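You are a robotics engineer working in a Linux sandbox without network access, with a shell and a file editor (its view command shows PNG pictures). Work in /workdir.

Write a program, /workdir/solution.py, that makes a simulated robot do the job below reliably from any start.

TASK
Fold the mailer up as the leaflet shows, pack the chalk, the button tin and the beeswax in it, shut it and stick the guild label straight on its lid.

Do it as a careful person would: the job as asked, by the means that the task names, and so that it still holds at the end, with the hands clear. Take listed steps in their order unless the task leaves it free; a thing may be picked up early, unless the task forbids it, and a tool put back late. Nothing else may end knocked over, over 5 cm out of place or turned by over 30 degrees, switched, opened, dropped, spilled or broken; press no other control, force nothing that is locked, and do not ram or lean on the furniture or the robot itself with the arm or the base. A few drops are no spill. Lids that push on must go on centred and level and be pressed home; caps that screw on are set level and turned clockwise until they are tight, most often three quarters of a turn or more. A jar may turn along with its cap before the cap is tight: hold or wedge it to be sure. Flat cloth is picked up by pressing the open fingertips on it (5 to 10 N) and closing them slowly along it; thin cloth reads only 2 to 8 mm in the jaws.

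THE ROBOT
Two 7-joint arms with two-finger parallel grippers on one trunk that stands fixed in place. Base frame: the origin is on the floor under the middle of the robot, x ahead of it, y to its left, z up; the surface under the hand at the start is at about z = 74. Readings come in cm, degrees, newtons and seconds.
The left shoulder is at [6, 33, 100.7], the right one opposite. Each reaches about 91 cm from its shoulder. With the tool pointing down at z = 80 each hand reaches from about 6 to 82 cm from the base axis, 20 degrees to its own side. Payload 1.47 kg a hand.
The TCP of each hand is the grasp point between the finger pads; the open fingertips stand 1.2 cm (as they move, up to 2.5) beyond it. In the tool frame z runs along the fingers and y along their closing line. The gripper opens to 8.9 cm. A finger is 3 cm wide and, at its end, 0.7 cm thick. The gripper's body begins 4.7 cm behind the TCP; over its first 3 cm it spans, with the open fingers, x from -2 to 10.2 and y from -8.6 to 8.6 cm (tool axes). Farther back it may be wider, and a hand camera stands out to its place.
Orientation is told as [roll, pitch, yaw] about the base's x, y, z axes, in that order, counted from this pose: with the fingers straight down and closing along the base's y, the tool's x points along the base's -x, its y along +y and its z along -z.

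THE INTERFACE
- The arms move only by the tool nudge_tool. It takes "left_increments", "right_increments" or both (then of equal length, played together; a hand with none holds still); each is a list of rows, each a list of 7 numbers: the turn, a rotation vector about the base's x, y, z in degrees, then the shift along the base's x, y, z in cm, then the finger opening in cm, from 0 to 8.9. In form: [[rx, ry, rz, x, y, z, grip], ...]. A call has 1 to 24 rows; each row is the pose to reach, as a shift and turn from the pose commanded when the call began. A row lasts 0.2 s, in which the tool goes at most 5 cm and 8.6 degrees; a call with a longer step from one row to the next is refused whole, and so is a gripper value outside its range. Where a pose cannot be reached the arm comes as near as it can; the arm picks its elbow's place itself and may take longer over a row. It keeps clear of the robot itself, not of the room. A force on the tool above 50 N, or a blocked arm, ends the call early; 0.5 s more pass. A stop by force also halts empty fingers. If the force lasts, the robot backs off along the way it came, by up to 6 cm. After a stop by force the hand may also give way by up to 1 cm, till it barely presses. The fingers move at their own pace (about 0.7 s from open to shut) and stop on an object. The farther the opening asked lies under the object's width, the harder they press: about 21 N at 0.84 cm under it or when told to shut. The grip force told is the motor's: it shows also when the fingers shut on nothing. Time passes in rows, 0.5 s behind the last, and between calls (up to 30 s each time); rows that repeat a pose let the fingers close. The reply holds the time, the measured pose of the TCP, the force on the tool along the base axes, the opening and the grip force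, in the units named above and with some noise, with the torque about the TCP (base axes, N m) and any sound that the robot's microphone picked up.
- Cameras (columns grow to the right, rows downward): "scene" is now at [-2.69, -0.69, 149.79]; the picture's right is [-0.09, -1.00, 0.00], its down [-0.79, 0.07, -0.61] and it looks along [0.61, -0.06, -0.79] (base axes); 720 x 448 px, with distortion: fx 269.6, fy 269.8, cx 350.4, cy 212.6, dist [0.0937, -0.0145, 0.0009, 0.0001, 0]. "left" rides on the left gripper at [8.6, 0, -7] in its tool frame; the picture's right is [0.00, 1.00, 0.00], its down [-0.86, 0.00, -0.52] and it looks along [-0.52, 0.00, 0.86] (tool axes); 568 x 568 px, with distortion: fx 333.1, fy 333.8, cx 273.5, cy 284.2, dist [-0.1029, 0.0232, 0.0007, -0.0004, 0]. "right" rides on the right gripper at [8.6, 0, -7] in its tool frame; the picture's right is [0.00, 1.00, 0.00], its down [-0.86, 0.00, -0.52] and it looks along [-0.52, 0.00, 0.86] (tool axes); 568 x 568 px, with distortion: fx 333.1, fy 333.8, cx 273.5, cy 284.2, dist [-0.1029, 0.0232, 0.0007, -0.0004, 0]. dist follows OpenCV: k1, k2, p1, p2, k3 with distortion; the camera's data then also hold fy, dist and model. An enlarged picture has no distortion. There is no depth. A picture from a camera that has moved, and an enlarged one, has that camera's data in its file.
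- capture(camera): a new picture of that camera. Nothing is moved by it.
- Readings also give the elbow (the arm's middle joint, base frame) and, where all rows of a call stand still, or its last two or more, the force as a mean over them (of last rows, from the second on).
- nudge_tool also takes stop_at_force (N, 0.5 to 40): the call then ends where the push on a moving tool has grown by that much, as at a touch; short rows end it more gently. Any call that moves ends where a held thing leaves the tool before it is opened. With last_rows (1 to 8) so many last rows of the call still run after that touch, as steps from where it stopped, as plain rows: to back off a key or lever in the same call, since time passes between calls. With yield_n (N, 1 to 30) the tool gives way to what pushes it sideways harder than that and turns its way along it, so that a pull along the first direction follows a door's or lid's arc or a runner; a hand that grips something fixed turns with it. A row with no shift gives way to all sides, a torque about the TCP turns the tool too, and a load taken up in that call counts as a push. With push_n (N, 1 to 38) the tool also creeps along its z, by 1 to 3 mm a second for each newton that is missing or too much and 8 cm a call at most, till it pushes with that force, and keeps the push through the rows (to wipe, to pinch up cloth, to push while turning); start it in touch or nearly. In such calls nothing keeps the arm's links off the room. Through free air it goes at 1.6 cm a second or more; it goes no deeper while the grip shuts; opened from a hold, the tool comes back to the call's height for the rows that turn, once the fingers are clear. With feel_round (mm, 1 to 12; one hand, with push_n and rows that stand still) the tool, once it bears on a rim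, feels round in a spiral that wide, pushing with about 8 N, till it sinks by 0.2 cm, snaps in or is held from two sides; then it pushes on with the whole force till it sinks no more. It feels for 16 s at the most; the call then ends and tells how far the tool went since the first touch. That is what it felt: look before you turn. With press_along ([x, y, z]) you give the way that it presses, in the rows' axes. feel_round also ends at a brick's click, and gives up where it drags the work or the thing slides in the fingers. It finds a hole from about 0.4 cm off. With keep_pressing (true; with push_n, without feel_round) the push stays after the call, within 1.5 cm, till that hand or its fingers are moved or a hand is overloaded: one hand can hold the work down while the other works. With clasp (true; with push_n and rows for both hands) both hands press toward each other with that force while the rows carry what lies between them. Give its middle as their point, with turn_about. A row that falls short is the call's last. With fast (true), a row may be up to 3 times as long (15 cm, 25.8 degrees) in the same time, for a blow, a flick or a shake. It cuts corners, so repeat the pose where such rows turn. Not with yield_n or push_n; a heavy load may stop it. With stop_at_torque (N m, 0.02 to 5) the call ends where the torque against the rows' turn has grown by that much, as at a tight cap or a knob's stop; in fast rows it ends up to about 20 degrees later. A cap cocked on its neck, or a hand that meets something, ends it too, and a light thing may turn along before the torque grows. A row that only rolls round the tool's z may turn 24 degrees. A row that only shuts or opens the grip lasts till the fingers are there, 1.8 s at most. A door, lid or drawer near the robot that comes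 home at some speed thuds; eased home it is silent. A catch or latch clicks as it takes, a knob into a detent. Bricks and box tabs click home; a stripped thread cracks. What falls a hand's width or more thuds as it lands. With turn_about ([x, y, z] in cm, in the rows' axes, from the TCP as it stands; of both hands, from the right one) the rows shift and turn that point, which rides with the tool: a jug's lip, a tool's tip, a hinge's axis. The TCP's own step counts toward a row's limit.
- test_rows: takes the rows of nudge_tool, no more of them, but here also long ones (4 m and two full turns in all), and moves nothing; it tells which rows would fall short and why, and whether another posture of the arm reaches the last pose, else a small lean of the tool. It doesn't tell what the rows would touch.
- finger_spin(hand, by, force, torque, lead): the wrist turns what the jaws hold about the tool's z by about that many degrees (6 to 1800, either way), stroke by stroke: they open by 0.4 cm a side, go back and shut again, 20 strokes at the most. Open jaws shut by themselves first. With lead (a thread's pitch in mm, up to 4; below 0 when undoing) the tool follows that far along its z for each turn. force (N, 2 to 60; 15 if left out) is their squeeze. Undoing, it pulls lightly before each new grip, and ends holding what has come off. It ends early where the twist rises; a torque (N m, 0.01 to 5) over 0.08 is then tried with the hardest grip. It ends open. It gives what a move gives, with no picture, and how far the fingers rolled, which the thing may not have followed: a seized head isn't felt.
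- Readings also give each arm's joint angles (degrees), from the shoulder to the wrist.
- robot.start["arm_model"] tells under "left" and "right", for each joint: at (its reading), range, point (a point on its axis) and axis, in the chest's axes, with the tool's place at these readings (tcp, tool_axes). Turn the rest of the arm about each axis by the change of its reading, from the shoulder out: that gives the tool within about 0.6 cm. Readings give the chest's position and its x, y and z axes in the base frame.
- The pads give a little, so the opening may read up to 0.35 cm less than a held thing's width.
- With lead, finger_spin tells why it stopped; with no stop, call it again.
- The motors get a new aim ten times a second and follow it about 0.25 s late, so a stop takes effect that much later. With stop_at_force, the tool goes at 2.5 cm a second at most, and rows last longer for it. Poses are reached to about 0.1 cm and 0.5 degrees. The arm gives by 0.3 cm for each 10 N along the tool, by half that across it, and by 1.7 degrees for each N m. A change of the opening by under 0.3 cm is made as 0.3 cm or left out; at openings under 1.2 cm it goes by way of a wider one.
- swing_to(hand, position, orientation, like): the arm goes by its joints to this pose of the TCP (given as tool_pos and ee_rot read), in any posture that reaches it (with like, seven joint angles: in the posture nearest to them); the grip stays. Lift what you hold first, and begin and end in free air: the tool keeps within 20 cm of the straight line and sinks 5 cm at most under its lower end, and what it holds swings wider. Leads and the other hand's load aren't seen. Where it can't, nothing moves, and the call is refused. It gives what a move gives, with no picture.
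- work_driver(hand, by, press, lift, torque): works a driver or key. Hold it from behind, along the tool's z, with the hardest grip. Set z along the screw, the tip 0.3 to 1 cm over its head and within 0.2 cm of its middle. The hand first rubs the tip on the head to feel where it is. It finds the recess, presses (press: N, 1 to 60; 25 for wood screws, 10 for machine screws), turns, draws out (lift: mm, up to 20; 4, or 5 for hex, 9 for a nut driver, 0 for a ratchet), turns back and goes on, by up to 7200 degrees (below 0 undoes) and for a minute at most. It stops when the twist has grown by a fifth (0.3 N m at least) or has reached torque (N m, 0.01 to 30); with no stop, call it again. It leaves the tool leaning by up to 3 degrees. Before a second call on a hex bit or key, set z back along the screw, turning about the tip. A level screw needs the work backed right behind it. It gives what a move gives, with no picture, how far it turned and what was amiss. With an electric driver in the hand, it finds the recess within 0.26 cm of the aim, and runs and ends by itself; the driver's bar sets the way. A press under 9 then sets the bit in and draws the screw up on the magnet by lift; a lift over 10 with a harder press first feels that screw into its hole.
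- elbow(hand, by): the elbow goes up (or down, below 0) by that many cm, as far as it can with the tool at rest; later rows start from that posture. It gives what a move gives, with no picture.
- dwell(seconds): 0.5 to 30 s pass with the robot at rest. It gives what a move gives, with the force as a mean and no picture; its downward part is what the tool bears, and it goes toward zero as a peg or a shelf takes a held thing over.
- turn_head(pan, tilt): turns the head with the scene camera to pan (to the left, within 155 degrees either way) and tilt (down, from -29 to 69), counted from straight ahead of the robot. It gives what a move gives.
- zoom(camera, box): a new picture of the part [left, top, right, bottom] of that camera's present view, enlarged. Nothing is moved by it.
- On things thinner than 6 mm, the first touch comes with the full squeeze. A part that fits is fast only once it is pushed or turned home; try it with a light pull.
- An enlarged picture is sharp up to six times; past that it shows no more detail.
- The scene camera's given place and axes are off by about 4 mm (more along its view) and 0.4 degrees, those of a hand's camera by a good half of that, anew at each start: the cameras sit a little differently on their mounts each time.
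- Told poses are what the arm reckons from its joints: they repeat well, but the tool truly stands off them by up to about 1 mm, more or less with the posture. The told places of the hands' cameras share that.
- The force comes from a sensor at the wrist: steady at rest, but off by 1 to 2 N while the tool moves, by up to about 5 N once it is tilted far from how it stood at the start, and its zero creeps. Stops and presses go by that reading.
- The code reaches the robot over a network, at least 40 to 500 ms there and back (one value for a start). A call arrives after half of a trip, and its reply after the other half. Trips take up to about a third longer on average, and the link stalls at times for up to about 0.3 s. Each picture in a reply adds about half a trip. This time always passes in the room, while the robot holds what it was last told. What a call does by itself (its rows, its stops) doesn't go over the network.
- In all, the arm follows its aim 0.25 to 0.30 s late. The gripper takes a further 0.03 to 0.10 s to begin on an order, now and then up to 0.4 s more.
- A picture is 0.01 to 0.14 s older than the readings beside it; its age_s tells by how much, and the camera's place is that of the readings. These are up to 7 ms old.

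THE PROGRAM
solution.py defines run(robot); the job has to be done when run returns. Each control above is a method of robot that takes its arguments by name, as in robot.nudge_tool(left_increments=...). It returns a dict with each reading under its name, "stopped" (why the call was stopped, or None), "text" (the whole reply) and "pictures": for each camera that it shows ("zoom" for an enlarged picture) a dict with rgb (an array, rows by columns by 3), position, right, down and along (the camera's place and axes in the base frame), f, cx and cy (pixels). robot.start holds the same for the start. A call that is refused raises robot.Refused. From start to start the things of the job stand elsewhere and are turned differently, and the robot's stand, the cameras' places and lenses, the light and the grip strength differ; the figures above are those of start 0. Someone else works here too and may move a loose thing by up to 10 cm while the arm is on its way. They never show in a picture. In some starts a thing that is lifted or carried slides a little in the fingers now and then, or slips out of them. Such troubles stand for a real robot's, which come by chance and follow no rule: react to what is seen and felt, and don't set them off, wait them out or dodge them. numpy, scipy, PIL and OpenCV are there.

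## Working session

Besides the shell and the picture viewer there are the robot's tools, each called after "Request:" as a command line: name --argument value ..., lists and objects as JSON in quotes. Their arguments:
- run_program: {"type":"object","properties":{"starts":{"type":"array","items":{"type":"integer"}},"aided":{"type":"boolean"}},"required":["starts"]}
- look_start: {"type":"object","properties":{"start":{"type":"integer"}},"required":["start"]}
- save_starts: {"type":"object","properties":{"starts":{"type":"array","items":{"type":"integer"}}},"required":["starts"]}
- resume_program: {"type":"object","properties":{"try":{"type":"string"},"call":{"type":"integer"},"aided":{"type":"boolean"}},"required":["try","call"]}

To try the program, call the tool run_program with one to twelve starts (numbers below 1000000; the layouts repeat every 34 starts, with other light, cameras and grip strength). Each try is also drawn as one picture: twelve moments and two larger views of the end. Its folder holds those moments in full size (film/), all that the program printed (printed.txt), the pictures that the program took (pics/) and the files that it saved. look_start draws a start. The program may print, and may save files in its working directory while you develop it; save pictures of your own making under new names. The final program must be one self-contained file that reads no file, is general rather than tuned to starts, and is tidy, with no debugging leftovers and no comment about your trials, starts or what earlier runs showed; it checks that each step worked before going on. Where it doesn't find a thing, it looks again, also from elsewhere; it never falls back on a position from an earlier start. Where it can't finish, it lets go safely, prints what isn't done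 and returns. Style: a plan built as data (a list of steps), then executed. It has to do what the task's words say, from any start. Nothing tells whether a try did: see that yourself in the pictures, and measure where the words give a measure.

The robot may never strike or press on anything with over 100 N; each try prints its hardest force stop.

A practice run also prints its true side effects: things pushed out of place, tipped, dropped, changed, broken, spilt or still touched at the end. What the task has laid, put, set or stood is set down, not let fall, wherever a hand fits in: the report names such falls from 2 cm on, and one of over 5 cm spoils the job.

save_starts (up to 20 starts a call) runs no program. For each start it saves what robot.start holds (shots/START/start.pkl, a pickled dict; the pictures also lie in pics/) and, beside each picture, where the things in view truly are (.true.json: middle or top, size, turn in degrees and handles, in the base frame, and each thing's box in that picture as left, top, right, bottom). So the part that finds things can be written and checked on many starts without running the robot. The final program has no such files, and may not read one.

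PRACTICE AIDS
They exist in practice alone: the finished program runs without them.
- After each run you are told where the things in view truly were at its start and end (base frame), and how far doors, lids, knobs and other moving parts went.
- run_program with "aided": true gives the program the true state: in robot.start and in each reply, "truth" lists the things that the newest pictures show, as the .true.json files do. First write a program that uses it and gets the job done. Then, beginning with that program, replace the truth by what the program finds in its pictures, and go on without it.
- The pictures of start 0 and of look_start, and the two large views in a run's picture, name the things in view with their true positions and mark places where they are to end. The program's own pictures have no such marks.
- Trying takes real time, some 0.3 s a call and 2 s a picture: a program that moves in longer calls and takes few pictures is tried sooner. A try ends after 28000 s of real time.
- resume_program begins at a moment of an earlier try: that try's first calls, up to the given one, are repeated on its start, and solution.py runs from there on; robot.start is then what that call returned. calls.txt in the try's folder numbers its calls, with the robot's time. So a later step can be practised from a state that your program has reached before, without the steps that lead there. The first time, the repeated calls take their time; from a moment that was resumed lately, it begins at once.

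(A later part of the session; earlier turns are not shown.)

```bash
cd /workdir; cat src/d_table.py src/g_plan.py dev/wrap.py dev/mk
```

```text
# ---------------------------------------------------------------- the table

# What the hands sweep while they fold, in the mailer's frame: on its right at the height of the
# label feeder, and all round at the height of the items.
FOLDING_ROOM = [(0, -8), (40, -8), (40, 2), (29.5, 2), (29.5, 14), (15, 15), (14, 28), (0, 28)]
FOLDING_FLOOR = [(-27, -14), (-29, 0), (-25, 12), (-15, 28), (15, 28), (25, 12), (29, 0), (27, -14)]

# A closed finger stands here in the corner between a side flap and an ear.
CORNER = vec(13.9 + 1.6 + 0.1, 5.3 + 0.65 + 0.1, 0)

# Pairs of such corners, by their sides along v: the two diagonals, and those behind the flaps.
DIAGONALS = ((-1, 1), (1, -1))
BEHIND = (1, 1)

# The camera, the knuckles and the wrist, in the tool's frame.
HAND_BULK = ((10, 0, -8), (0, -5, -5), (0, 5, -5), (0, 0, -20))


def covered(outlines):
    """The cells of the plan that lie in some outlines."""
    image = np.zeros((len(PLAN_X), len(PLAN_Y)), np.uint8)
    for outline in outlines:
        cv2.fillPoly(image, [cells(outline)[:, ::-1].round().astype(np.int32)], 1)
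    return image > 0


def distances(taken):
    return ndimage.distance_transform_edt(~taken) * CELL


def look_up(plan, points):
    return ndimage.map_coordinates(plan, np.moveaxis(cells(points), -1, 0), order=1, mode='nearest')


class Job:
    """The robot, and what it knows of the things on the table."""

    def __init__(self, robot):
        self.rig = Rig(robot)
        self.left, self.right = self.rig.left, self.rig.right
        self.edge = None
        self.room = None
        self.bench = None
        self.creases = {}
        self.loose = {}
        self.label_side = None

    @property
    def box(self):
        return self.rig.box

    def hands_aside(self):
        """Both hands go up and out of the head's view."""
        for hand in (self.left, self.right):
            aside = Pose(vec(34, -44 * hand.side, 105), down(-60 * hand.side), hand.aim.opening)
            if norm(hand.aim.position - aside.position) > 1:
                hand.shift((0, 0, max(0, TABLE + 14 - hand.tips()[2])))
                hand.travel(aside)

    def overview(self):
        return self.rig.close_up([vec(x, y, TABLE) for x in (32, 90) for y in (-60, 64)], 2)

    def views(self):
        """Pictures of the table: from the head, then enlarged, then from the hands."""
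        yield self.overview()
        for y in (35, 0, -35):
            yield self.rig.close_up(vec(60, y, TABLE), 26)
        for hand, (x, y) in itertools.product((self.left, self.right), ((48, 34), (56, 12))):
            self.hands_aside()
            hand.travel(Pose(vec(x, -hand.side * y, 108), down(-15 * hand.side), OPEN))
            picture = hand.picture()
            self.hands_aside()
            yield picture

    def find(self, name, first=None):
        """Where the flat mailer, the label or an item is now."""
        on_table = np.outer((PLAN_X > self.edge) & (PLAN_X < self.edge + 48), np.abs(PLAN_Y) < 57)
        for picture in itertools.chain([first] if first else [], self.views()):
            place = find_flat_mailer(picture) if name == 'mailer' else find_thing(picture, name, on_table)
            if place:
                return place
        raise Failed(f'the {name} is not to be found')

    def survey(self):
        """Find the loose things, and how far each spot is from all that must not be pushed."""
        self.hands_aside()
        picture = self.overview()
        self.edge = find_table_edge(picture)
        self.rig.box = self.find('mailer', picture)
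        self.loose = {name: self.find(name, picture) for name in ITEMS}
        known = [self.box.world(corners) for corners in folded({})]
        known += [place.world(prism(ring(3.6, 12), 0, 2)) for place in self.loose.values()]
        bare = picture.mask('wood') | picture.mask('beeswax') | (picture.silhouette(known) > 0)
        taken = (picture.plan(bare) < 0.5) & (PLAN_X > self.edge + 2)[:, None]
        self.room = distances(ndimage.binary_opening(taken, np.ones((5, 5))))

    def look(self, *free, limit=8):
        """Find the mailer anew, with some creases' angles; it must have the shape it was given."""
        picture = self.rig.close_up(self.box.world(np.vstack(folded(self.creases))), 4)
        place, angles, misfit = fit_mailer(picture, self.box, self.creases, free)
        if misfit > limit:
            raise Failed('the mailer has not taken the shape it should have')
        self.rig.box = place
        self.creases.update(angles)


def calibrate(job):
    """Learn how each camera sits by looking at the robot's own fingertips."""
    hands = (job.left, job.right)
    job.hands_aside()
    for hand in hands:
        hand.travel(tips_at((52, -13 * hand.side, TABLE + 14), down(180), 7))
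    job.rig.move({hand: [tips_at((52, -13 * hand.side, TABLE + 4), down(180), 7)] for hand in hands})
    picture = job.rig.close_up([hand.tips() for hand in hands], 8)
    errors = [finger_error(picture, hand, np.eye(3)[:2]) for hand in hands]
    if norm(errors[0] - errors[1]) > 0.8:
        raise Failed('the head does not see the fingertips clearly')
    job.rig.head_error = job.rig.head_error + np.mean(errors, 0)
    for hand in hands:
        picture = hand.picture()
        hand.camera_error = hand.camera_error + finger_error(picture, hand, picture.axes) @ hand.measured().rotation


# ---------------------------------------------------------------- moving the items

# Across which of its widths an item can be taken: the heading of the jaws' line, and that width.
WIDTHS = {'button tin': [(yaw, 4.6) for yaw in range(0, 360, 15)],
          'beeswax': [(yaw, 4.2) for yaw in range(30, 360, 60)],
          'chalk': [(90, 3.8), (270, 3.8), (0, 5.8), (180, 5.8)]}


class Grasp(namedtuple('Grasp', 'yaw width lean offset spin')):
    """A hold on an item: the jaws close along u of a place, and the tool points toward its v."""

    def pose(self, place, opening, height=0.0, tilt=0.0):
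        """The tool with the item at a place, raised by a height and tilted along the jaws' line."""
        item = place.axes @ ry(tilt)
        grip = vec(0, self.offset, max(0.85, 1.6 * cs(self.lean)[1] + 0.3))
        return tips_at(place(0, 0, height) + item @ grip, item @ rx(self.lean) @ down(90 + self.spin), opening)


def moving_grasps(name):
    """Holds with the camera on the far side, which reach farthest."""
    return [Grasp(yaw, width, lean, 0, 180) for yaw, width in WIDTHS[name] for lean in (8, 18, 28, 36)]


def packing_grasps(name):
    """Holds with the camera on the near side, which fit in front of the open lid."""
    if name == 'chalk':
        return [Grasp(yaw, width, 8, -1.4, 0) for yaw, width in WIDTHS[name][:2]]
    return [Grasp(yaw, width, 20, 0, 0) for yaw, width in WIDTHS[name]]


def choose_grasp(job, name, grasps):
    """The best of some holds that the left arm reaches clear of other things, or None."""
    item, linkage = job.loose[name], job.left.linkage
    others = [place.origin for other, place in job.loose.items() if other != name]
    found = []
    for grasp in grasps:
        place = Place(item.origin, item.yaw + grasp.yaw)
        outward = (place.yaw + 190 - heading(item.origin - linkage.shoulder)) % 360 - 100
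        if not (outward < 100 if grasp.spin else 0 < outward < 220):
            continue
        postures = [linkage.upright(grasp.pose(place, 7, height)) for height in (0, 12)]
        if any(joints is None or linkage.margins(joints).min() < 12 for joints in postures):
            continue
        fingers = place.world([(side * (grasp.width / 2 + 2), grasp.offset + v, 0) for side in (-1, 1) for v in (-1.3, 1.3)])
        position, rotation, _ = grasp.pose(place, 7)
        bulk = position + np.array(HAND_BULK) @ rotation.T
        gap = min(*[norm(finger - other) - 3 for finger in fingers for other in others],
                  look_up(job.room, fingers).min() - 1, look_up(job.room, bulk).min() - 1.5)
        nearness = 17 + job.bench.local(bulk)[:, 0].max()
        if gap > 0 and (grasp.spin or nearness < 0):
            found.append((abs(outward - (0 if grasp.spin else 45)) / 30 + grasp.lean / 20 + grasp.width
                          + 4 * max(0, 1.5 - gap) + max(0, 75 - postures[1][3]) / 5
                          + bool(job.creases) * max(0, nearness), grasp))
    return min(found)[1] if found else None


def pick_up(job, name, grasps):
    """Look at an item from just above it, then take it. Gives the hold and its place."""
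    hand = job.left
    for _ in range(4):
        grasp = choose_grasp(job, name, grasps)
        if grasp is None:
            return None
        guess = job.loose[name]
        place = Place(guess.origin, guess.yaw + grasp.yaw)
        wide = min(grasp.width + 2.4, OPEN)
        hand.travel(grasp.pose(place, wide, 12))
        hand.move(grasp.pose(place, wide, 6))
        seen = find_thing(hand.picture(), name, distances(covered([guess.world(flat(ring(1, 6)))])) < 12)
        if seen is None:
            job.hands_aside()
            job.loose[name] = job.find(name)
            continue
        symmetry = {'button tin': 1e-6, 'beeswax': 60, 'chalk': 180}[name]
        seen = job.loose[name] = Place(seen.origin, guess.yaw + wrap(seen.yaw - guess.yaw, symmetry))
        if norm(seen.origin - guess.origin) < 1.5 and abs(seen.yaw - guess.yaw) < 20:
            place = Place(seen.origin, seen.yaw + grasp.yaw)
            hand.move(grasp.pose(place, wide, 2.6))
            if not hand.move(grasp.pose(place, wide), step=0.5, stop_at_force=8):
                hand.move(grasp.pose(place, grasp.width + 0.3), *[grasp.pose(place, grasp.width - 0.8)] * 4)
                if abs(hand.width - grasp.width) < 0.7 and hand.reading('grasp_force') > 5:
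                    hand.laden = True
                    return grasp, place
                hand.grip(wide)
        hand.move(grasp.pose(place, wide, 12))
    raise Failed(f'the {name} could not be taken')


def carry(hand, grasp, *stops):
    """Carry an item through (place, height, tilt) stops, turning it the way the wrist can."""
    def unwound(place):
        least = heading(place.origin - hand.linkage.shoulder) - 100 - grasp.spin
        return (place.yaw - least) % 360 + least

    poses = [grasp.pose(stops[0][0], grasp.width - 0.8, *stops[0][1:])]
    for ends in zip(stops, stops[1:]):
        values = [(*place.origin[:2], unwound(place), height, tilt) for place, height, tilt in ends]
        poses += [grasp.pose(Place(q[:2], q[2]), grasp.width - 0.8, *q[3:]) for q in np.linspace(*values, 4)[1:]]
    hand.move(*poses)


def set_down(hand, grasp, place, height=0.0, tilt=0.0, gap=2.0):
    held = grasp.width - 0.8
    hand.move(grasp.pose(place, held, height + 0.6, tilt), step=1.5)
    if hand.width < grasp.width - 0.6:
        raise Slipped('the item has left the fingers')
    hand.laden = False
    hand.move(grasp.pose(place, held, height, tilt), step=0.3)
    hand.move(*[grasp.pose(place, grasp.width + gap, height, tilt)] * 3)
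    hand.move(grasp.pose(place, grasp.width + gap, height + 2.5, tilt), step=1)


def put_aside(job, name, needed):
    """Move an item to the nearest free spot, well within reach, outside a needed part of the plan."""
    hand, x, y = job.left, PLAN_X[:, None], PLAN_Y[None, :]
    taken = pick_up(job, name, moving_grasps(name))
    if taken is None:
        raise Failed(f'the {name} is out of reach')
    grasp, place = taken

    def away_from(point):
        return np.hypot(x - point[0], y - point[1])

    reach = away_from(hand.linkage.shoulder)
    wants = [5.5 - distances(needed), 10 - job.room, job.edge + 5 - x, y - 49,
             job.bench.origin[1] + 28 + (y - 33) / 6 - y, reach - 63 - grasp.lean / 5, 2 * grasp.lean - 6 - reach,
             *[9 - away_from(job.loose[other].origin) for other in job.loose.keys() - {name}]]
    cost = away_from(place.origin) + 30 * sum(np.maximum(0, want) for want in wants)
    row, column = np.unravel_index(np.argmin(cost), cost.shape)
    middle = vec(PLAN_X[row], PLAN_Y[column])
    spot = Place(middle, heading(middle - hand.linkage.shoulder[:2]) - (45 if grasp.width < 5 else 135))
    carry(hand, grasp, (place, 2.6, 0), (spot, 2.6, 0))
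    set_down(hand, grasp, spot)
    hand.move(grasp.pose(spot, hand.aim.opening, 12))
    job.loose[name] = Place(middle, spot.yaw - grasp.yaw)


def clear_away(job, needed, awkward):
    """Put aside the items that lie in a part of the plan, and those awkward to pack; True if any did."""
    near = {name: look_up(distances(needed), [place.origin])[0] for name, place in job.loose.items()}
    badly_placed = [name for name in sorted(near, key=lambda name: -job.loose[name].origin[0])
                    if near[name] < 4 or awkward and choose_grasp(job, name, packing_grasps(name)) is None]
    for name in badly_placed:
        put_aside(job, name, needed)
    return bool(badly_placed)


# ---------------------------------------------------------------- bringing the flat mailer

def choose_bench(job):
    """Where to fold: lid away from the robot, front wall over the table's edge, clear of the feeder."""
    x = np.clip(46, job.edge + 6, job.edge + 8.25)
    benches = [Place((x, y), -90) for y in range(2, 13)]
    sweeps = [covered([bench.world(flat(FOLDING_ROOM))]) for bench in benches]
    return benches[int(np.argmax([min(job.room[sweep].min(), 2.5) for sweep in sweeps]))]


def corner_fingers(place, corners):
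    """The left and the right finger's points in two corners of the flat mailer."""
    points = place.world(CORNER * np.c_[(-1, 1), corners, (0, 0)])
    return points[np.argsort(-points[:, 1])]


def plan_slide(job):
    """The cheapest way to just behind the bench, as strokes: corners to hold, and places on the way."""
    end = job.bench(0, 3)
    xs, ys = end[0] + np.arange(-10, 30, 2), end[1] + np.arange(-30, 21, 2)
    yaws = job.bench.yaw + np.arange(0, 360, 6)
    grid = np.stack(np.meshgrid(xs, ys, TABLE, indexing='ij'), -1)
    rim = np.vstack([np.linspace(a, b, 3) for panel in PANELS.values()
                     for a, b in zip(panel.outline, np.roll(panel.outline, 1, 0))])
    rim = np.c_[rim, np.zeros(len(rim))]

    def over(value):
        return np.maximum(0, value) ** 2

    cost = np.empty((2, len(yaws), len(xs), len(ys)))
    for index, yaw in enumerate(yaws):
        turned = Place((0, 0), yaw)
        lying = (1 + 0.02 * np.linalg.norm(grid[:, :, 0] - end, axis=-1)
                 + 10 * over(2.5 - look_up(job.room, grid + rim @ turned.axes.T).min(-1))
                 + over(job.edge + 7 - grid[:, :, 0, 0] - turned(0, 7.7)[0]))
        for hold, corners in enumerate(DIAGONALS):
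            offsets = corner_fingers(turned, corners) - turned.origin
            fingers = grid + offsets
            reach = np.linalg.norm((fingers - [job.left.linkage.shoulder, job.right.linkage.shoulder])[..., :2], axis=-1)
            slant = abs(heading(offsets[0]) - 90)
            cost[hold, index] = lying + 0.05 * over(slant - 58) + 1e4 * (slant > 77) + (
                0.3 * over(reach - 69) + 1e3 * over(reach - 80) + 0.5 * over(job.edge + 2.5 - fingers[..., 0])
                + 8 * over(9.5 - look_up(job.room, fingers))).sum(-1)

    goal = (0, np.abs(xs - end[0]).argmin(), np.abs(ys - end[1]).argmin())
    to_go = np.full(cost.shape, np.inf)
    to_go[(slice(None), *goal)] = 0
    for _ in range(90):
        onward = ndimage.minimum_filter(to_go, (1, 3, 3, 3), mode=('nearest', 'wrap', 'nearest', 'nearest'))
        to_go = np.minimum(to_go, cost + np.minimum(onward, to_go[::-1] + 20))

    cell = (np.abs(wrap(yaws - job.box.yaw)).argmin(), np.abs(xs - job.box.origin[0]).argmin(),
            np.abs(ys - job.box.origin[1]).argmin())
    hold = int(to_go[(slice(None), *cell)].argmin())
    strokes = [(DIAGONALS[hold], [job.box])]
    while cell != goal:
        around = [((cell[0] + a) % len(yaws), cell[1] + b, cell[2] + c)
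                  for a, b, c in itertools.product((0, -1, 1), repeat=3)
                  if 0 <= cell[1] + b < len(xs) and 0 <= cell[2] + c < len(ys)]
        best = min(around[1:], key=lambda other: to_go[hold][other])
        if to_go[1 - hold][cell] + 20 < to_go[hold][best]:
            hold = 1 - hold
            strokes.append((DIAGONALS[hold], [strokes[-1][1][-1]]))
        else:
            cell = best
            strokes[-1][1].append(Place((xs[cell[1]], ys[cell[2]]), yaws[cell[0]]))
    if len(strokes[-1][1]) == 1:
        strokes[-1][1].append(Place(end, job.bench.yaw))
    return strokes


def slide_mailer(job, corners, places):
    """Stand a closed finger in each of two corners and take the mailer through some places.

    False if the mailer was no longer at the first of them.
    """
    hands = (job.left, job.right)
    middle_yaw = places[len(places) // 2].yaw

    def poses(place, outward=0.0, height=0.0):
        found = {}
        for hand, point in zip(hands, corner_fingers(place, corners)):
            point = point + place.axes @ (np.sign(place.local(point)) * (outward, outward, 0))
            away = (point - hand.linkage.shoulder) * (1, 1, 0)
            half_turns = np.round((-140 * hand.side - middle_yaw) / 180)
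            rotation = (about(np.cross(away, (0, 0, 1)), np.clip((norm(away) + height / 2 - 68.5) * 2.2, 0, 30))
                        @ down(place.yaw + 180 * half_turns))
            lowest = np.abs(rotation[2, :2]) @ (1.6, 0.65)
            bearing = np.interp(point[0] - job.edge, (1.5, 3), (0, 0.2))
            found[hand] = tips_at(point + (0, 0, lowest + height - bearing), rotation, 0)
        return found

    def go(*stops, **options):
        job.rig.move({hand: [stop[hand] for stop in stops] for hand in hands}, **options)

    for hand, pose in poses(places[0], 1.5, 13).items():
        hand.travel(pose)
    go(poses(places[0], 1.5, 3))
    job.look(limit=20)
    if norm(job.box.origin - places[0].origin) > 1 or abs(wrap(job.box.yaw - places[0].yaw)) > 4:
        return False
    go(poses(job.box, 1.5, 0.5))
    go(poses(job.box, 1.5), poses(job.box), step=0.5)
    go(*map(poses, places[1:]), step=2, turn=4)
    go(poses(places[-1], 0.8), poses(places[-1], 0.8, 13))
    job.rig.box = places[-1]
    return True


def bring_mailer(job):
    """Slide the flat mailer to the bench, after clearing the items out of its way.

    The last push leaves it at a known distance, by which the head's camera is set right once more.
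    """
    for turn in range(12):
        job.survey()
        job.bench = choose_bench(job)
        u, v, _ = job.bench.local(job.box.origin)
        if abs(u) < 2.2 and 1.5 < v < 6 and abs(wrap(job.box.yaw - job.bench.yaw)) < 8:
            job.bench = Place(job.bench(u, 0), job.bench.yaw)
            strokes = [(BEHIND, [job.box, job.bench])]
        else:
            strokes = plan_slide(job)
        needed = [job.bench.world(flat(FOLDING_FLOOR))]
        for corners, places in strokes:
            needed += [place.world(flat(panel.outline)) for place in places for panel in PANELS.values()]
            needed += [point + flat(ring(4.5, 8)) for place in places for point in corner_fingers(place, corners)]
        if clear_away(job, covered(needed), awkward=turn < 2):
            continue
        if slide_mailer(job, *strokes[0]) and strokes[0][0] == BEHIND:
            job.look()
            error = job.bench.local(job.box.origin)[1] - 0.1
            if abs(error) < 0.7 and abs(wrap(job.box.yaw - job.bench.yaw)) < 1.5:
                job.rig.head_error = job.rig.head_error + error * job.bench.axes[:, 1]
                return job.look()
    raise Failed('the mailer could not be brought to the front of the table')


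# ---------------------------------------------------------------- the plan

Step = namedtuple('Step', 'what action arguments tries')

PLAN = [
    Step('check the cameras', calibrate, (), 2),
    Step('bring the flat mailer to the front of the table', bring_mailer, (), 3),
    Step('fold the front wall up', fold_front_wall, (), 1),
    Step('start the back crease', start_back_crease, (), 1),
    Step('fold the back wall up', fold_back_wall, (), 1),
    Step('fold the right ears in', fold_right_ears, (), 1),
    Step('roll the right wall in and lock it', lock_right_wall, (), 1),
    Step('fold the left ears in', fold_left_ears, (), 1),
    Step('roll the left wall in and lock it', lock_left_wall, (), 1),
    *[Step(f'pack the {name}', pack, (name,), 1) for name in ITEMS],
    Step('fold the tuck flap', fold_tuck_flap, (), 1),
    Step('fold the left wing', fold_wing, ('left',), 1),
    Step('fold the right wing', fold_wing, ('right',), 1),
    Step('shut the lid', shut_lid, (), 1),
    Step('take the label', take_label, (), 1),
    Step('stick the label on the lid', stick_label, (), 1),
    Step('press the label down', rub_label_down, (), 1),
]


def let_go(job):
    """Open both hands, draw them back along their fingers and lift them clear."""
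    for hand in (job.left, job.right):
        try:
            hand.resync()
            hand.laden = False
            if hand.tips()[2] < TABLE + 24:
                hand.grip(min(hand.width + 2, OPEN))
                hand.shift(-7 * hand.aim.rotation[:, 2], step=2)
                hand.shift((0, -6 * hand.side, 8))
        except (Failed, job.rig.robot.Refused) as trouble:
            print(f'The {hand.name} hand could not draw back: {trouble}')


def attempt(job, step):
    """Do a step, more than once if need be; True if it worked."""
    for _ in range(step.tries):
        try:
            step.action(job, *step.arguments)
            return True
        except (Failed, job.rig.robot.Refused) as trouble:
            print(f'Trouble on trying to {step.what}: {trouble}')
            let_go(job)
    return False


def run(robot):
    job = Job(robot)
    for index, step in enumerate(PLAN):
        if not attempt(job, step):
            print('Not done:', '; '.join(rest.what for rest in PLAN[index:]))
            return
    print('The mailer is folded, packed, shut and labelled.')


# ======== dev wrapper
import pickle, os, re, sys, time, traceback
TR={}; FRESH={}; NCALL=[0]; LOG=open('log.txt','a',buffering=1); J=[None]; NP=[0]
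def log(*a): print(*a,file=LOG)
def ang(): return ' '.join(f"{''.join(w[0] for w in k.split()[1:]) if len(k.split())>2 else k.split()[1]}={t['now']:.0f}" for k,t in sorted(FRESH.items()) if abs(t.get('now',0))>=1.5)
def variant(n):
    m=re.search(r'start(\d+)',os.getcwd()); return (int(m.group(1))//34)%n if m else 0
_call=Rig.call
def call(self,control,**k):
    f=sys._getframe(1); st=[]
    while f:
        if f.f_code.co_name not in ('call','play','move','go','<lambda>','swing','shift','attempt','run','<module>','grip','_look','look','<dictcomp>','<listcomp>','fly','travel','press','dwell','ready','pinch') and f.f_code.co_filename==call.__code__.co_filename: st.append(f'{f.f_code.co_name}:{f.f_lineno-f.f_code.co_firstlineno}')
        f=f.f_back
    try: r=_call(self,control,**k)
    except self.robot.Refused as e: log('  REFUSED',control,*st[:2],str(e)[:150]); raise
    NCALL[0]+=1
    if 'truth' in r: FRESH.clear(); FRESH.update({t['name']:t for t in r['truth']}); TR.update(FRESH)
    if control in('nudge_tool','swing_to','dwell'):
        hs=[h for h in (self.left,self.right) if h.name+'_increments' in k or k.get('hand')==h.name or control=='dwell']; B=self.box or Place((0,0),0); s=''
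        for h in hs:
            p=B.local(h.tips()); F=h.force@B.axes; s+=f" {h.name[0]}({h.side*p[0]:.2f},{p[1]:.2f},{p[2]:.2f}) F({h.side*F[0]:.0f},{F[1]:.0f},{F[2]:.0f}) w{h.width:.2f}"
            m=h.linkage.margins(h.joints)
            if m.min()<8: s+=f' J{m.argmin()+1}!{m.min():.0f}'
        ex=[l[:140] for l in r['text'].split('\n') if l and not l.startswith(('clock','left_','right_','chest','head pan','left joints allow','right joints allow')) and 'stops so far' not in l]
        log(f"{NCALL[0]} t{r['clock']:.0f}",control[:2],st[0] if st else '',s,ang(),*(['>>']+ex if ex else []))
    return r
Rig.call=call
_init=Picture.__init__
def init(self,data,e=0):
    _init(self,data,e); NP[0]+=1; self.n=NP[0]; f=sys._getframe(2).f_code.co_name
    if SAVE: pickle.dump(dict(rgb=cv2.imencode('.png',self.rgb)[1],eye=self.eye,axes=self.axes,focus=self.focus,centre=self.centre,distortion=self.distortion,extra=dict(truth=dict(TR),creases=dict(J[0].creases),box=J[0].box and (J[0].box.origin,J[0].box.yaw))),open(f'p{NCALL[0]:03d}_{f}.pkl','wb'))
Picture.__init__=init
def terr(n,p,per=360):
    t=TR.get({'label':'guild label'}.get(n,n))
    if p is None or not t: return f'{n}: {p and p.origin[:2].round(1)}'
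    return f"{n}: err {(p.origin[:2]-t['centre'][:2]).round(2)} {wrap(p.yaw-t['yaw'],per):.1f}"
_ft=find_thing
def find_thing(pic,name,within=1):
    p=_ft(pic,name,within); log('  see',terr(name,p,{'chalk':180,'beeswax':60,'button tin':1e-6}.get(name,360))); return p
_fm=fit_mailer
def fit_mailer(pic,place,angles,free=()):
    r=_fm(pic,place,angles,free); log('  see',terr('mailer',r[0]),r[0].origin[:2].round(2),round(r[0].yaw,1),{k:round(v) for k,v in r[1].items()},'misfit',round(r[2],1),'|',ang()); return r
_fe=finger_error
def finger_error(*a):
    e=_fe(*a); log('  fingers',e.round(2)); return e
_sl=see_label
def see_label(*a):
    p=_sl(*a); log('  see held',terr('label',p),TR.get('guild label',{}).get('foot_top_z'),'box yaw',round(J[0].box.yaw,1),'label',round(p.yaw,1),J[0].box.local(p.origin).round(2)); return p
SAVE=True; RESUME=None; STOP=None
def run(robot):
    first=0
    if RESUME:
        job,first,NCALL[0]=load(RESUME); job.rig.robot=robot
    else: job=Job(robot)
    J[0]=job
    for index,step in list(enumerate(PLAN))[first:STOP]:
        dump(job,index); log('==',index,step.what,'call',NCALL[0])
        if not attempt(job,step): print('FAILED at',index,step.what,'call',NCALL[0]); break
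    else: dump(job,index+1); print('done; call',NCALL[0])
    after(job)
def after(job): pass
class P(pickle.Pickler):
    def persistent_id(s,o):
        if isinstance(o,type) and globals().get(o.__name__) is o and o.__name__!='Rotation': return o.__name__
        if o is J[0].rig.robot: return 'robot'
class U(pickle.Unpickler):
    def persistent_load(s,i): return globals().get(i)
def dump(job,index):
    job.rig.reply={k:v for k,v in job.rig.reply.items() if k!='pictures'}
    P(open(f'state{index}.pkl','wb')).dump((job,index,NCALL[0]))
def load(f): return U(open(f,'rb')).load()
#!/bin/bash
# mk            -> final solution.py ;  mk 'python lines' -> with the dev wrapper
cd /workdir; cat src/*.py > solution.py
if [ $# -gt 0 ]; then cat dev/wrap.py >> solution.py; for a in "$@"; do if [ -f "$a" ]; then cat "$a"; else echo "$a"; fi >> solution.py; done; fi
python3 -m py_compile solution.py && echo built
```

```bash
cd /workdir; cat src/c_pic.py src/f_label.py
```

```text
# ---------------------------------------------------------------- the things

Panel = namedtuple('Panel', 'parent hinge axis outline')


def mailer_panels():
    """The panels of the flat mailer, each with the crease it turns on."""
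    def across(*half):
        return [*half, *[(-u, v) for u, v in reversed(half)]]

    panels = {
        'base': Panel(None, (0, 0), (1, 0), across((9.32, -5.15), (9.32, 5.15))),
        'front': Panel(None, (0, -5.15), (-1, 0), across((9.1, -5.15), (9.1, -11.25))),
        'back': Panel(None, (0, 5.15), (1, 0), across((9.1, 5.15), (9.1, 11.25))),
        'lid': Panel('back', (0, 11.25), (1, 0), across((8.4, 11.25), (8.4, 21.21))),
        'tuck': Panel('lid', (0, 21.21), (1, 0), across((7.8, 21.21), (7.8, 25.2), (7.3, 26.2), (6.2, 26.7))),
    }
    ear = [(9, 5.5), (13.5, 5.5), (13.9, 5.9), (13.9, 9.55), (11.4, 11), (9, 11.1)]
    for name, side in (('left', -1), ('right', 1)):
        for part, parent, crease, outline in (
                ('front ear', 'front', 9, [(u, -v) for u, v in ear]),
                ('back ear', 'back', 9, ear),
                ('outer', None, 9.32, [(9.32, -5.3), (15.44, -5.3), (15.44, 5.3), (9.32, 5.3)]),
                ('top', f'{name} outer', 15.44, [(15.44, -5.1), (16.11, -5.1), (16.11, 5.1), (15.44, 5.1)]),
                ('inner', f'{name} top', 16.11, [(16.11, -5), (22.06, -4.65), (22.06, 4.65), (16.11, 5)]),
                ('wing', 'lid', 8.2, [(8.2, 11.5), (10.5, 12), (12.3, 13.4), (13.5, 15.8), (13.5, 18.9),
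                                      (8.2, 20.5)])):
            panels[f'{name} {part}'] = Panel(parent, (side * crease, 0), (0, -side),
                                             [(side * u, v) for u, v in outline])
    return panels


PANELS = mailer_panels()


def flat(outline, z=0.0):
    return np.array([(u, v, z) for u, v in outline])


def prism(outline, low, high):
    return np.vstack([flat(outline, low), flat(outline, high)])


def folded(angles):
    """The corners of each panel of the mailer, with its creases folded by some angles."""
    turns = {name: about((*PANELS[name].axis, 0), angle) for name, angle in angles.items()}
    solids = []
    for name, panel in PANELS.items():
        corners = prism(panel.outline, 0, CARD)
        while name:
            if name in turns:
                hinge = vec(*PANELS[name].hinge, CARD / 2)
                corners = (corners - hinge) @ turns[name].T + hinge
            name = PANELS[name].parent
        solids.append(corners)
    return solids


def ring(radius, corners):
    return [tuple(radius * vec(*cs(360 * (k + 0.5) / corners))) for k in range(corners)]


def oblong(length, width):
    return [(u * length / 2, v * width / 2) for u, v in ((-1, -1), (1, -1), (1, 1), (-1, 1))]


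Shape = namedtuple('Shape', 'outline low high yaws')

SHAPES = {
    'chalk': Shape(oblong(5.8, 3.8), 0, 1.7, range(0, 180, 15)),
    'button tin': Shape(ring(2.3, 24), 0, 1.7, [0]),
    'beeswax': Shape(ring(2.42, 6), 0, 1.7, range(0, 60, 15)),
    'label': Shape(oblong(8.5, 6), 7.57, 7.6, range(-160, -19, 5)),
}
ITEMS = ('button tin', 'beeswax', 'chalk')

# A finger's pad and its backing: half width, from and to where across, and how far behind the tip.
FINGER_PARTS = ((1.6, 0, 0.65, 0), (0.8, 0.65, 1.27, 0.85))


# ---------------------------------------------------------------- seeing

# Colours as (least hue, most hue, least saturation), with hues counted from that of the table.
COLOURS = {'wood': (-6, 3.5, 0.4), 'card': (-60, -10, 0.12), 'beeswax': (3.5, 20, 0.5),
           'chalk': (30, 130, 0.25), 'button tin': (140, 220, 0.15)}

# The plan view of the table, in cells of half a centimetre.
CELL = 0.5
PLAN_X, PLAN_Y = np.arange(15, 100, CELL), np.arange(-65, 65, CELL)


class Picture:
    """A picture with the place of its camera."""

    def __init__(self, data, camera_error=0):
        self.rgb = np.ascontiguousarray(data['rgb'])
        self.eye = np.array(data['position'], float) - camera_error
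        self.axes = np.array([data['right'], data['down'], data['along']], float)
        self.focus = vec(data['f'], data.get('fy', data['f']))
        self.centre = vec(data['cx'], data['cy'])
        self.distortion = data.get('dist', np.zeros(5))
        smooth = cv2.GaussianBlur(self.rgb.astype(np.float32) / 255, (0, 0), 0.8)
        hue, self.saturation, value = cv2.split(cv2.cvtColor(smooth, cv2.COLOR_RGB2HSV))
        table = (np.abs(hue - 33) < 12) & (self.saturation > 0.4) & (value > 0.4 * np.median(value))
        self.hue = hue - (np.median(hue[table]) if table.any() else 33)
        self.light = value / (np.median(value[table]) if table.any() else 0.6)

    def project(self, points):
        rays = (np.asarray(points, float) - self.eye) @ self.axes.T
        x, y = np.clip(np.moveaxis(rays[..., :2] / np.maximum(rays[..., 2:], 0.5), -1, 0), -2, 2)
        k1, k2, p1, p2, k3 = self.distortion
        r2 = x * x + y * y
        radial = 1 + r2 * (k1 + r2 * (k2 + r2 * k3))
        bent = (x * radial + 2 * p1 * x * y + p2 * (r2 + 2 * x * x),
                y * radial + p1 * (r2 + 2 * y * y) + 2 * p2 * x * y)
        return np.stack(bent, -1) * self.focus + self.centre

    def scale(self, point):
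        """Pixels to the centimetre at a point."""
        return self.focus[0] / ((point - self.eye) @ self.axes[2])

    def mask(self, colour):
        """The pixels of a colour; 'label' stands for white paper."""
        if colour == 'label':
            return (self.saturation < 0.3) & (self.light > 0.7) & ~self.mask('card')
        least, most, strength = COLOURS[colour]
        return ((self.hue - least) % 360 < most - least) & (self.saturation > strength) & (self.light > 0.12)

    def sample(self, image, points):
        pixels = self.project(points).astype(np.float32)
        return cv2.remap(image.astype(np.float32), pixels[..., 0], pixels[..., 1], cv2.INTER_LINEAR)

    def plan(self, image, height=0.0):
        """An image of this picture's size, seen from above as if it lay at some height."""
        return self.sample(image, np.stack(np.meshgrid(PLAN_X, PLAN_Y, TABLE + height, indexing='ij'), -1)[:, :, 0])

    def silhouette(self, solids):
        image = np.zeros(self.rgb.shape[:2], np.uint8)
        for corners in solids:
            hull = cv2.convexHull((self.project(corners) * 16).round().astype(np.int32))
            cv2.fillConvexPoly(image, hull, 1, shift=4)
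        return image

    def cover(self, score, solids):
        """The sum of a score over what some solids cover."""
        outline = self.silhouette(solids)
        return cv2.mean(score, outline)[0] * cv2.countNonZero(outline)

    def fit(self, score, solids_for, start, steps):
        """The values, near some start, whose solids cover most of a score in this picture."""
        best, score = vec(*start), score.astype(np.float32)
        most = self.cover(score, solids_for(best))
        for shrink in (1, 2, 4, 8, 16):
            gained = True
            while gained:
                gained = False
                for change in np.vstack([np.diag(steps), -np.diag(steps)]) / shrink:
                    while change.any() and (trial := self.cover(score, solids_for(best + change))) > most + 0.1:
                        best, most, gained = best + change, trial, True
        return best


def cells(points):
    """The plan's row and column of some points."""
    return (np.asarray(points)[..., :2] - (PLAN_X[0], PLAN_Y[0])) / CELL


def search(plan, outlines, yaws, within=1):
    """The place where a plan best shows a figure with nothing round it, and how well (up to 1)."""
    half = int((max(np.linalg.norm(outline, axis=1).max() for outline in outlines) + 2) / CELL)
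    best = (-np.inf, None)
    for yaw in yaws:
        figure = np.zeros((2 * half + 1,) * 2, np.uint8)
        for outline in outlines:
            corners = np.array(outline) @ rz(yaw)[:2, :2].T / CELL + half
            cv2.fillPoly(figure, [(corners[:, ::-1] * 16).round().astype(np.int32)], 1, shift=4)
        rim = cv2.dilate(figure, np.ones((7, 7), np.uint8)) - figure
        match = cv2.filter2D(plan, -1, figure / figure.sum() - rim / rim.sum(), borderType=cv2.BORDER_CONSTANT)
        row, column = np.unravel_index(np.argmax(match * within), match.shape)
        if match[row, column] > best[0]:
            best = (float(match[row, column]), Place((PLAN_X[row], PLAN_Y[column]), yaw))
    return best


def find_thing(picture, name, within=1):
    """Where a picture shows one of the items or the label; None if it does not."""
    shape, own = SHAPES[name], picture.mask(name)
    plan = ndimage.grey_closing(picture.plan(own, shape.high), 4)
    quality, place = search(plan, [shape.outline], shape.yaws, within)
    if quality < 0.25:
        return None
    size = int(picture.scale(place(0, 0, shape.high)) * 0.6) | 1
    own = cv2.morphologyEx(own.astype(np.uint8), cv2.MORPH_CLOSE, np.ones((size, size), np.uint8)) > 0
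    other = ~own if name == 'label' else (picture.mask('wood') | picture.mask('card')) & ~own
    solid = prism(shape.outline, shape.low, shape.high)
    x, y, yaw = picture.fit(own * 1.0 - other + 0.3 * ~(own | other),
                            lambda q: [Place(q[:2], q[2]).world(solid)],
                            (*place.origin[:2], place.yaw), (0.4, 0.4, 6 if len(shape.yaws) > 1 else 0))
    return Place((x, y), yaw)


def find_flat_mailer(picture):
    quality, place = search(picture.plan(picture.mask('card'), CARD),
                            [panel.outline for panel in PANELS.values()], range(-180, 180, 4))
    return fit_mailer(picture, place, {})[0] if quality > 0.5 else None


def fit_mailer(picture, place, angles, free=()):
    """The mailer's place and the angles of some creases, and by how many cm2 it then misfits."""
    card, wood = picture.mask('card'), picture.mask('wood')

    def solids(values):
        frame = Place(values[:2], values[2])
        return [frame.world(corners) for corners in folded({**angles, **dict(zip(free, values[3:]))})]

    best = picture.fit(card * 1.0 - wood, solids, (*place.origin[:2], place.yaw, *[angles[name] for name in free]),
                       (0.4, 0.4, 1.5, *[6] * len(free)))
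    scale = picture.scale(place.origin)
    slack = np.ones((int(scale * 1.2) | 1,) * 2, np.uint8)
    outline = picture.silhouette(solids(best))
    parts, _ = ndimage.label(card | (outline > 0))
    stray = np.isin(parts, parts[outline > 0]) & (cv2.dilate(outline, slack) == 0)
    misfit = (stray.sum() + (wood & (cv2.erode(outline, slack) > 0)).sum()) / scale ** 2
    return Place(best[:2], best[2]), dict(zip(free, best[3:])), misfit


def find_table_edge(picture):
    """The x of the table's front edge ahead of the robot: its top and its 3 cm deep front face."""
    xs, ys = np.arange(25, 55, 0.1), np.arange(-35, 35, 0.5)
    grid = np.stack(np.meshgrid(xs, ys, indexing='ij'), -1)
    steps = []
    for height in (TABLE, TABLE - 3):
        light = picture.sample(np.log(picture.light + 0.05), np.dstack([grid, np.full(grid.shape[:2], height)]))
        steps.append(np.minimum(np.abs(ndimage.gaussian_filter1d(light, 1.5, axis=0, order=1)), 0.03).mean(1))
    return float(xs[np.argmax(steps[0] + steps[1])])


def finger_error(picture, hand, ways):
    """By how much, along some given ways, a picture misplaces a hand's fingertips."""
    position, rotation, opening = hand.measured()
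    tips = position + rotation[:, 2] * finger_reach(opening)
    parts = [tips + prism([(x, side * (opening / 2 + 0.07 + y)) for x in (-half, half) for y in (inner, outer)],
                          -start, -2.5) @ rotation.T for side in (-1, 1) for half, inner, outer, start in FINGER_PARTS]

    def fingers(error):
        return [part + error @ ways for part in parts]

    # Summed over a figure, these tell how much lighter it gets across the figure's outline.
    coarse, fine = [100 * ndimage.gaussian_laplace(np.log(picture.light + 0.3), picture.scale(tips) * blur)
                    for blur in (0.2, 0.06)]
    guesses = [np.r_[pair, np.zeros(len(ways) - 2)] for pair in itertools.product(np.arange(-1.5, 1.6, 0.25), repeat=2)]
    error = max(guesses, key=lambda guess: picture.cover(coarse, fingers(guess)))
    for edges in (coarse, fine):
        error = picture.fit(edges, fingers, error, [0.2] * len(ways))
    return error @ ways


# ---------------------------------------------------------------- the label

LABEL_GRIP = -0.78      # v of the fingertips on the label: just short of the feeder's lip
FEEDER_TOUCH = 0.0      # v of the open fingertips when the lower one meets the feeder's front


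def at_label(place, side, v, z, opening=0.0, roll=0.0):
    """The jaws, one above the other and pitched by 30 degrees, at the front edge of a label."""
    along, across = vec(0, cs(30)[0], -cs(30)[1]), vec(side, 0, 0)
    rotation = place.axes @ np.column_stack([across, np.cross(along, across), along]) @ rz(roll)
    return tips_at(place(0, v, z), rotation, opening)


def label_goal(job):
    return Place(job.box(1, 0.15), job.box.yaw)


def label_posture(hand, place, side, heights):
    """The cost and the joints of the best posture from which a label is reached at all heights."""
    for cost, joints in hand.linkage.postures(at_label(place, side, -5, heights[0])):
        lower = [hand.linkage.solve(at_label(place, side, v, z), joints) for v in (-5, 0) for z in heights]
        if all(other is not None and hand.linkage.margins(other).min() > 2 for other in lower):
            return cost + sum(np.maximum(0, 12 - hand.linkage.margins(other)).sum() for other in lower), joints
    return np.inf, None


def face_label(job):
    """Bring the right hand in front of the label. Gives the label's place and the camera's side."""
    hand = job.right
    for _ in range(4):
        job.hands_aside()
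        place = job.find('label')
        place = job.find('label', job.rig.close_up(place(0, 0, 7.6), 12))
        options = {side: label_posture(hand, place, side, (15, 7.3)) for side in (1, -1)}
        side = min(options, key=lambda s: options[s][0] + label_posture(hand, label_goal(job), s, (16, 7.2))[0])
        if options[side][1] is None:
            raise Failed('the label is out of reach')
        hand.grip(2.5)
        hand.fly(at_label(place, side, -5, 15), options[side][1])
        seen = find_thing(hand.picture(), 'label', distances(covered([place.world(flat(ring(1, 6)))])) < 4)
        if seen and norm(seen.origin - place.origin) < 1.2 and abs(seen.yaw - place.yaw) < 6:
            return Place((seen.origin + place.origin) / 2, place.yaw), side
    raise Failed('the label does not stay in one place')


def take_label(job):
    """Feel for the feeder's front, pinch the label's free edge, and rock it until it comes off."""
    hand = job.right
    place, side = face_label(job)
    hand.move(at_label(place, side, -5, 7.4, 2.5), at_label(place, side, FEEDER_TOUCH - 0.9, 7.4, 2.5), step=2)
    unloaded = hand.force
    for v in np.arange(-0.7, 1.2, 0.15):
        hand.move(at_label(place, side, FEEDER_TOUCH + v, 7.4, 2.5))
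        if place.axes[:, 1] @ (unloaded - hand.force) > 3:
            break
    else:
        raise Failed('the feeder was not felt')
    place = Place(place(0, place.local(hand.tips())[1] - FEEDER_TOUCH), place.yaw)

    def gripping(v=0.0, z=0.0, opening=0.0, roll=0.0):
        return at_label(place, side, LABEL_GRIP + v, 7.46 + z, opening, roll)

    hand.move(gripping(-0.3, 0, 2.5))
    unloaded = hand.force
    for depth in (0, 0.1, -0.1, 0.2):
        hand.move(gripping(depth, opening=1), *[gripping(depth)] * 4)
        for roll in (8, -8, 14, -14, 17) if hand.width < 0.2 else ():
            hand.move(gripping(depth, roll=roll), turn=2)
            hand.move(gripping(depth), turn=2)
            hand.move(gripping(depth - 0.3, 0.3), step=0.3)
            if norm(hand.force - unloaded) < 4:
                hand.laden = True
                hand.move(gripping(-3, 3), step=1)
                hand.move(gripping(-5, 9))
                job.label_side = side
                return
            hand.move(gripping(depth), step=0.3)
        hand.move(*[gripping(depth, opening=2.5)] * 3)
    raise Failed('the label does not come off its feeder')


def see_label(job, place, front, rear, z):
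    """Where a label, or its part between two values of v, lies near a place above the lid."""
    picture = job.rig.close_up(place(0, 0, z), 10)
    size = int(picture.scale(place.origin) * 0.6) | 1
    paper = cv2.morphologyEx(picture.mask('label').astype(np.uint8), cv2.MORPH_CLOSE, np.ones((size, size))) > 0
    sheet = np.array([(u, v, z) for u in (-4.25, 4.25) for v in (front, rear)])

    def solids(values):
        return [Place(values[:2], values[2]).world(sheet)]

    score = paper * 1.0 - ((picture.mask('card') | picture.mask('wood')) & ~paper)
    best = picture.fit(score, solids, (*place.origin[:2], place.yaw), (0.4, 0.4, 3))
    if paper[picture.silhouette(solids(best)) > 0].mean() < 0.4:
        raise Failed('the label is not where it should be')
    return Place(best[:2], best[2])


def stick_label(job):
    """Lay the label on the lid, and tack its far edge down with the left hand before letting go."""
    left, right, side = job.left, job.right, job.label_side
    goal = label_goal(job)
    right.fly(at_label(goal, side, -5, 16), label_posture(right, goal, side, (16, 7.2))[1])
    right.move(at_label(goal, side, LABEL_GRIP, 9.5))
    seen = see_label(job, goal, -3, 3, 9.2)
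    skew = goal.yaw - seen.yaw
    aim = Place(goal.origin + rz(skew) @ (goal.origin - seen.origin), goal.yaw + skew)
    right.move(at_label(aim, side, LABEL_GRIP, 9.5))
    ready(job, left=(16, 4, 20, 30, 5, 90, 0))
    right.move(at_label(aim, side, LABEL_GRIP, 7.2), step=0.4)
    right.laden = False
    left.go((2, 2.3, 10, 25, 15), (-1, 2.3, 7.6))
    left.go((-1, 2.3, 6.15), step=0.3)
    right.move(*[at_label(aim, side, LABEL_GRIP, 7.5, 0.8)] * 3)
    right.shift(-4 * right.aim.rotation[:, 2], step=0.4)
    right.shift(job.box.axes @ (0, -2, 4))
    right.shift(job.box.axes @ (18, 0, 6))
    left.go((-1, 2.3, 9), (2, 0, 9, 0, 0))


def rub_label_down(job):
    hand = job.left
    for u, v in itertools.product((1, -1.8, 3.8), (2.15, 0.15, -1.85)):
        hand.go((-u, v, 7.5, 0, 0, 90, 0), (-u, v, 6.5))
        hand.move(*[hand.aim] * 5, push_n=10)
        hand.go((-u, v, 7.5))
    job.hands_aside()
    job.look('lid')
    seen = see_label(job, label_goal(job), -3, 3, 6.4)
    u, v, _ = job.box.local(seen.origin)
    if abs(wrap(seen.yaw - job.box.yaw)) > 5 or abs(u) > 4 or abs(v) > 2:
        raise Failed('the label is not straight on the lid')
```

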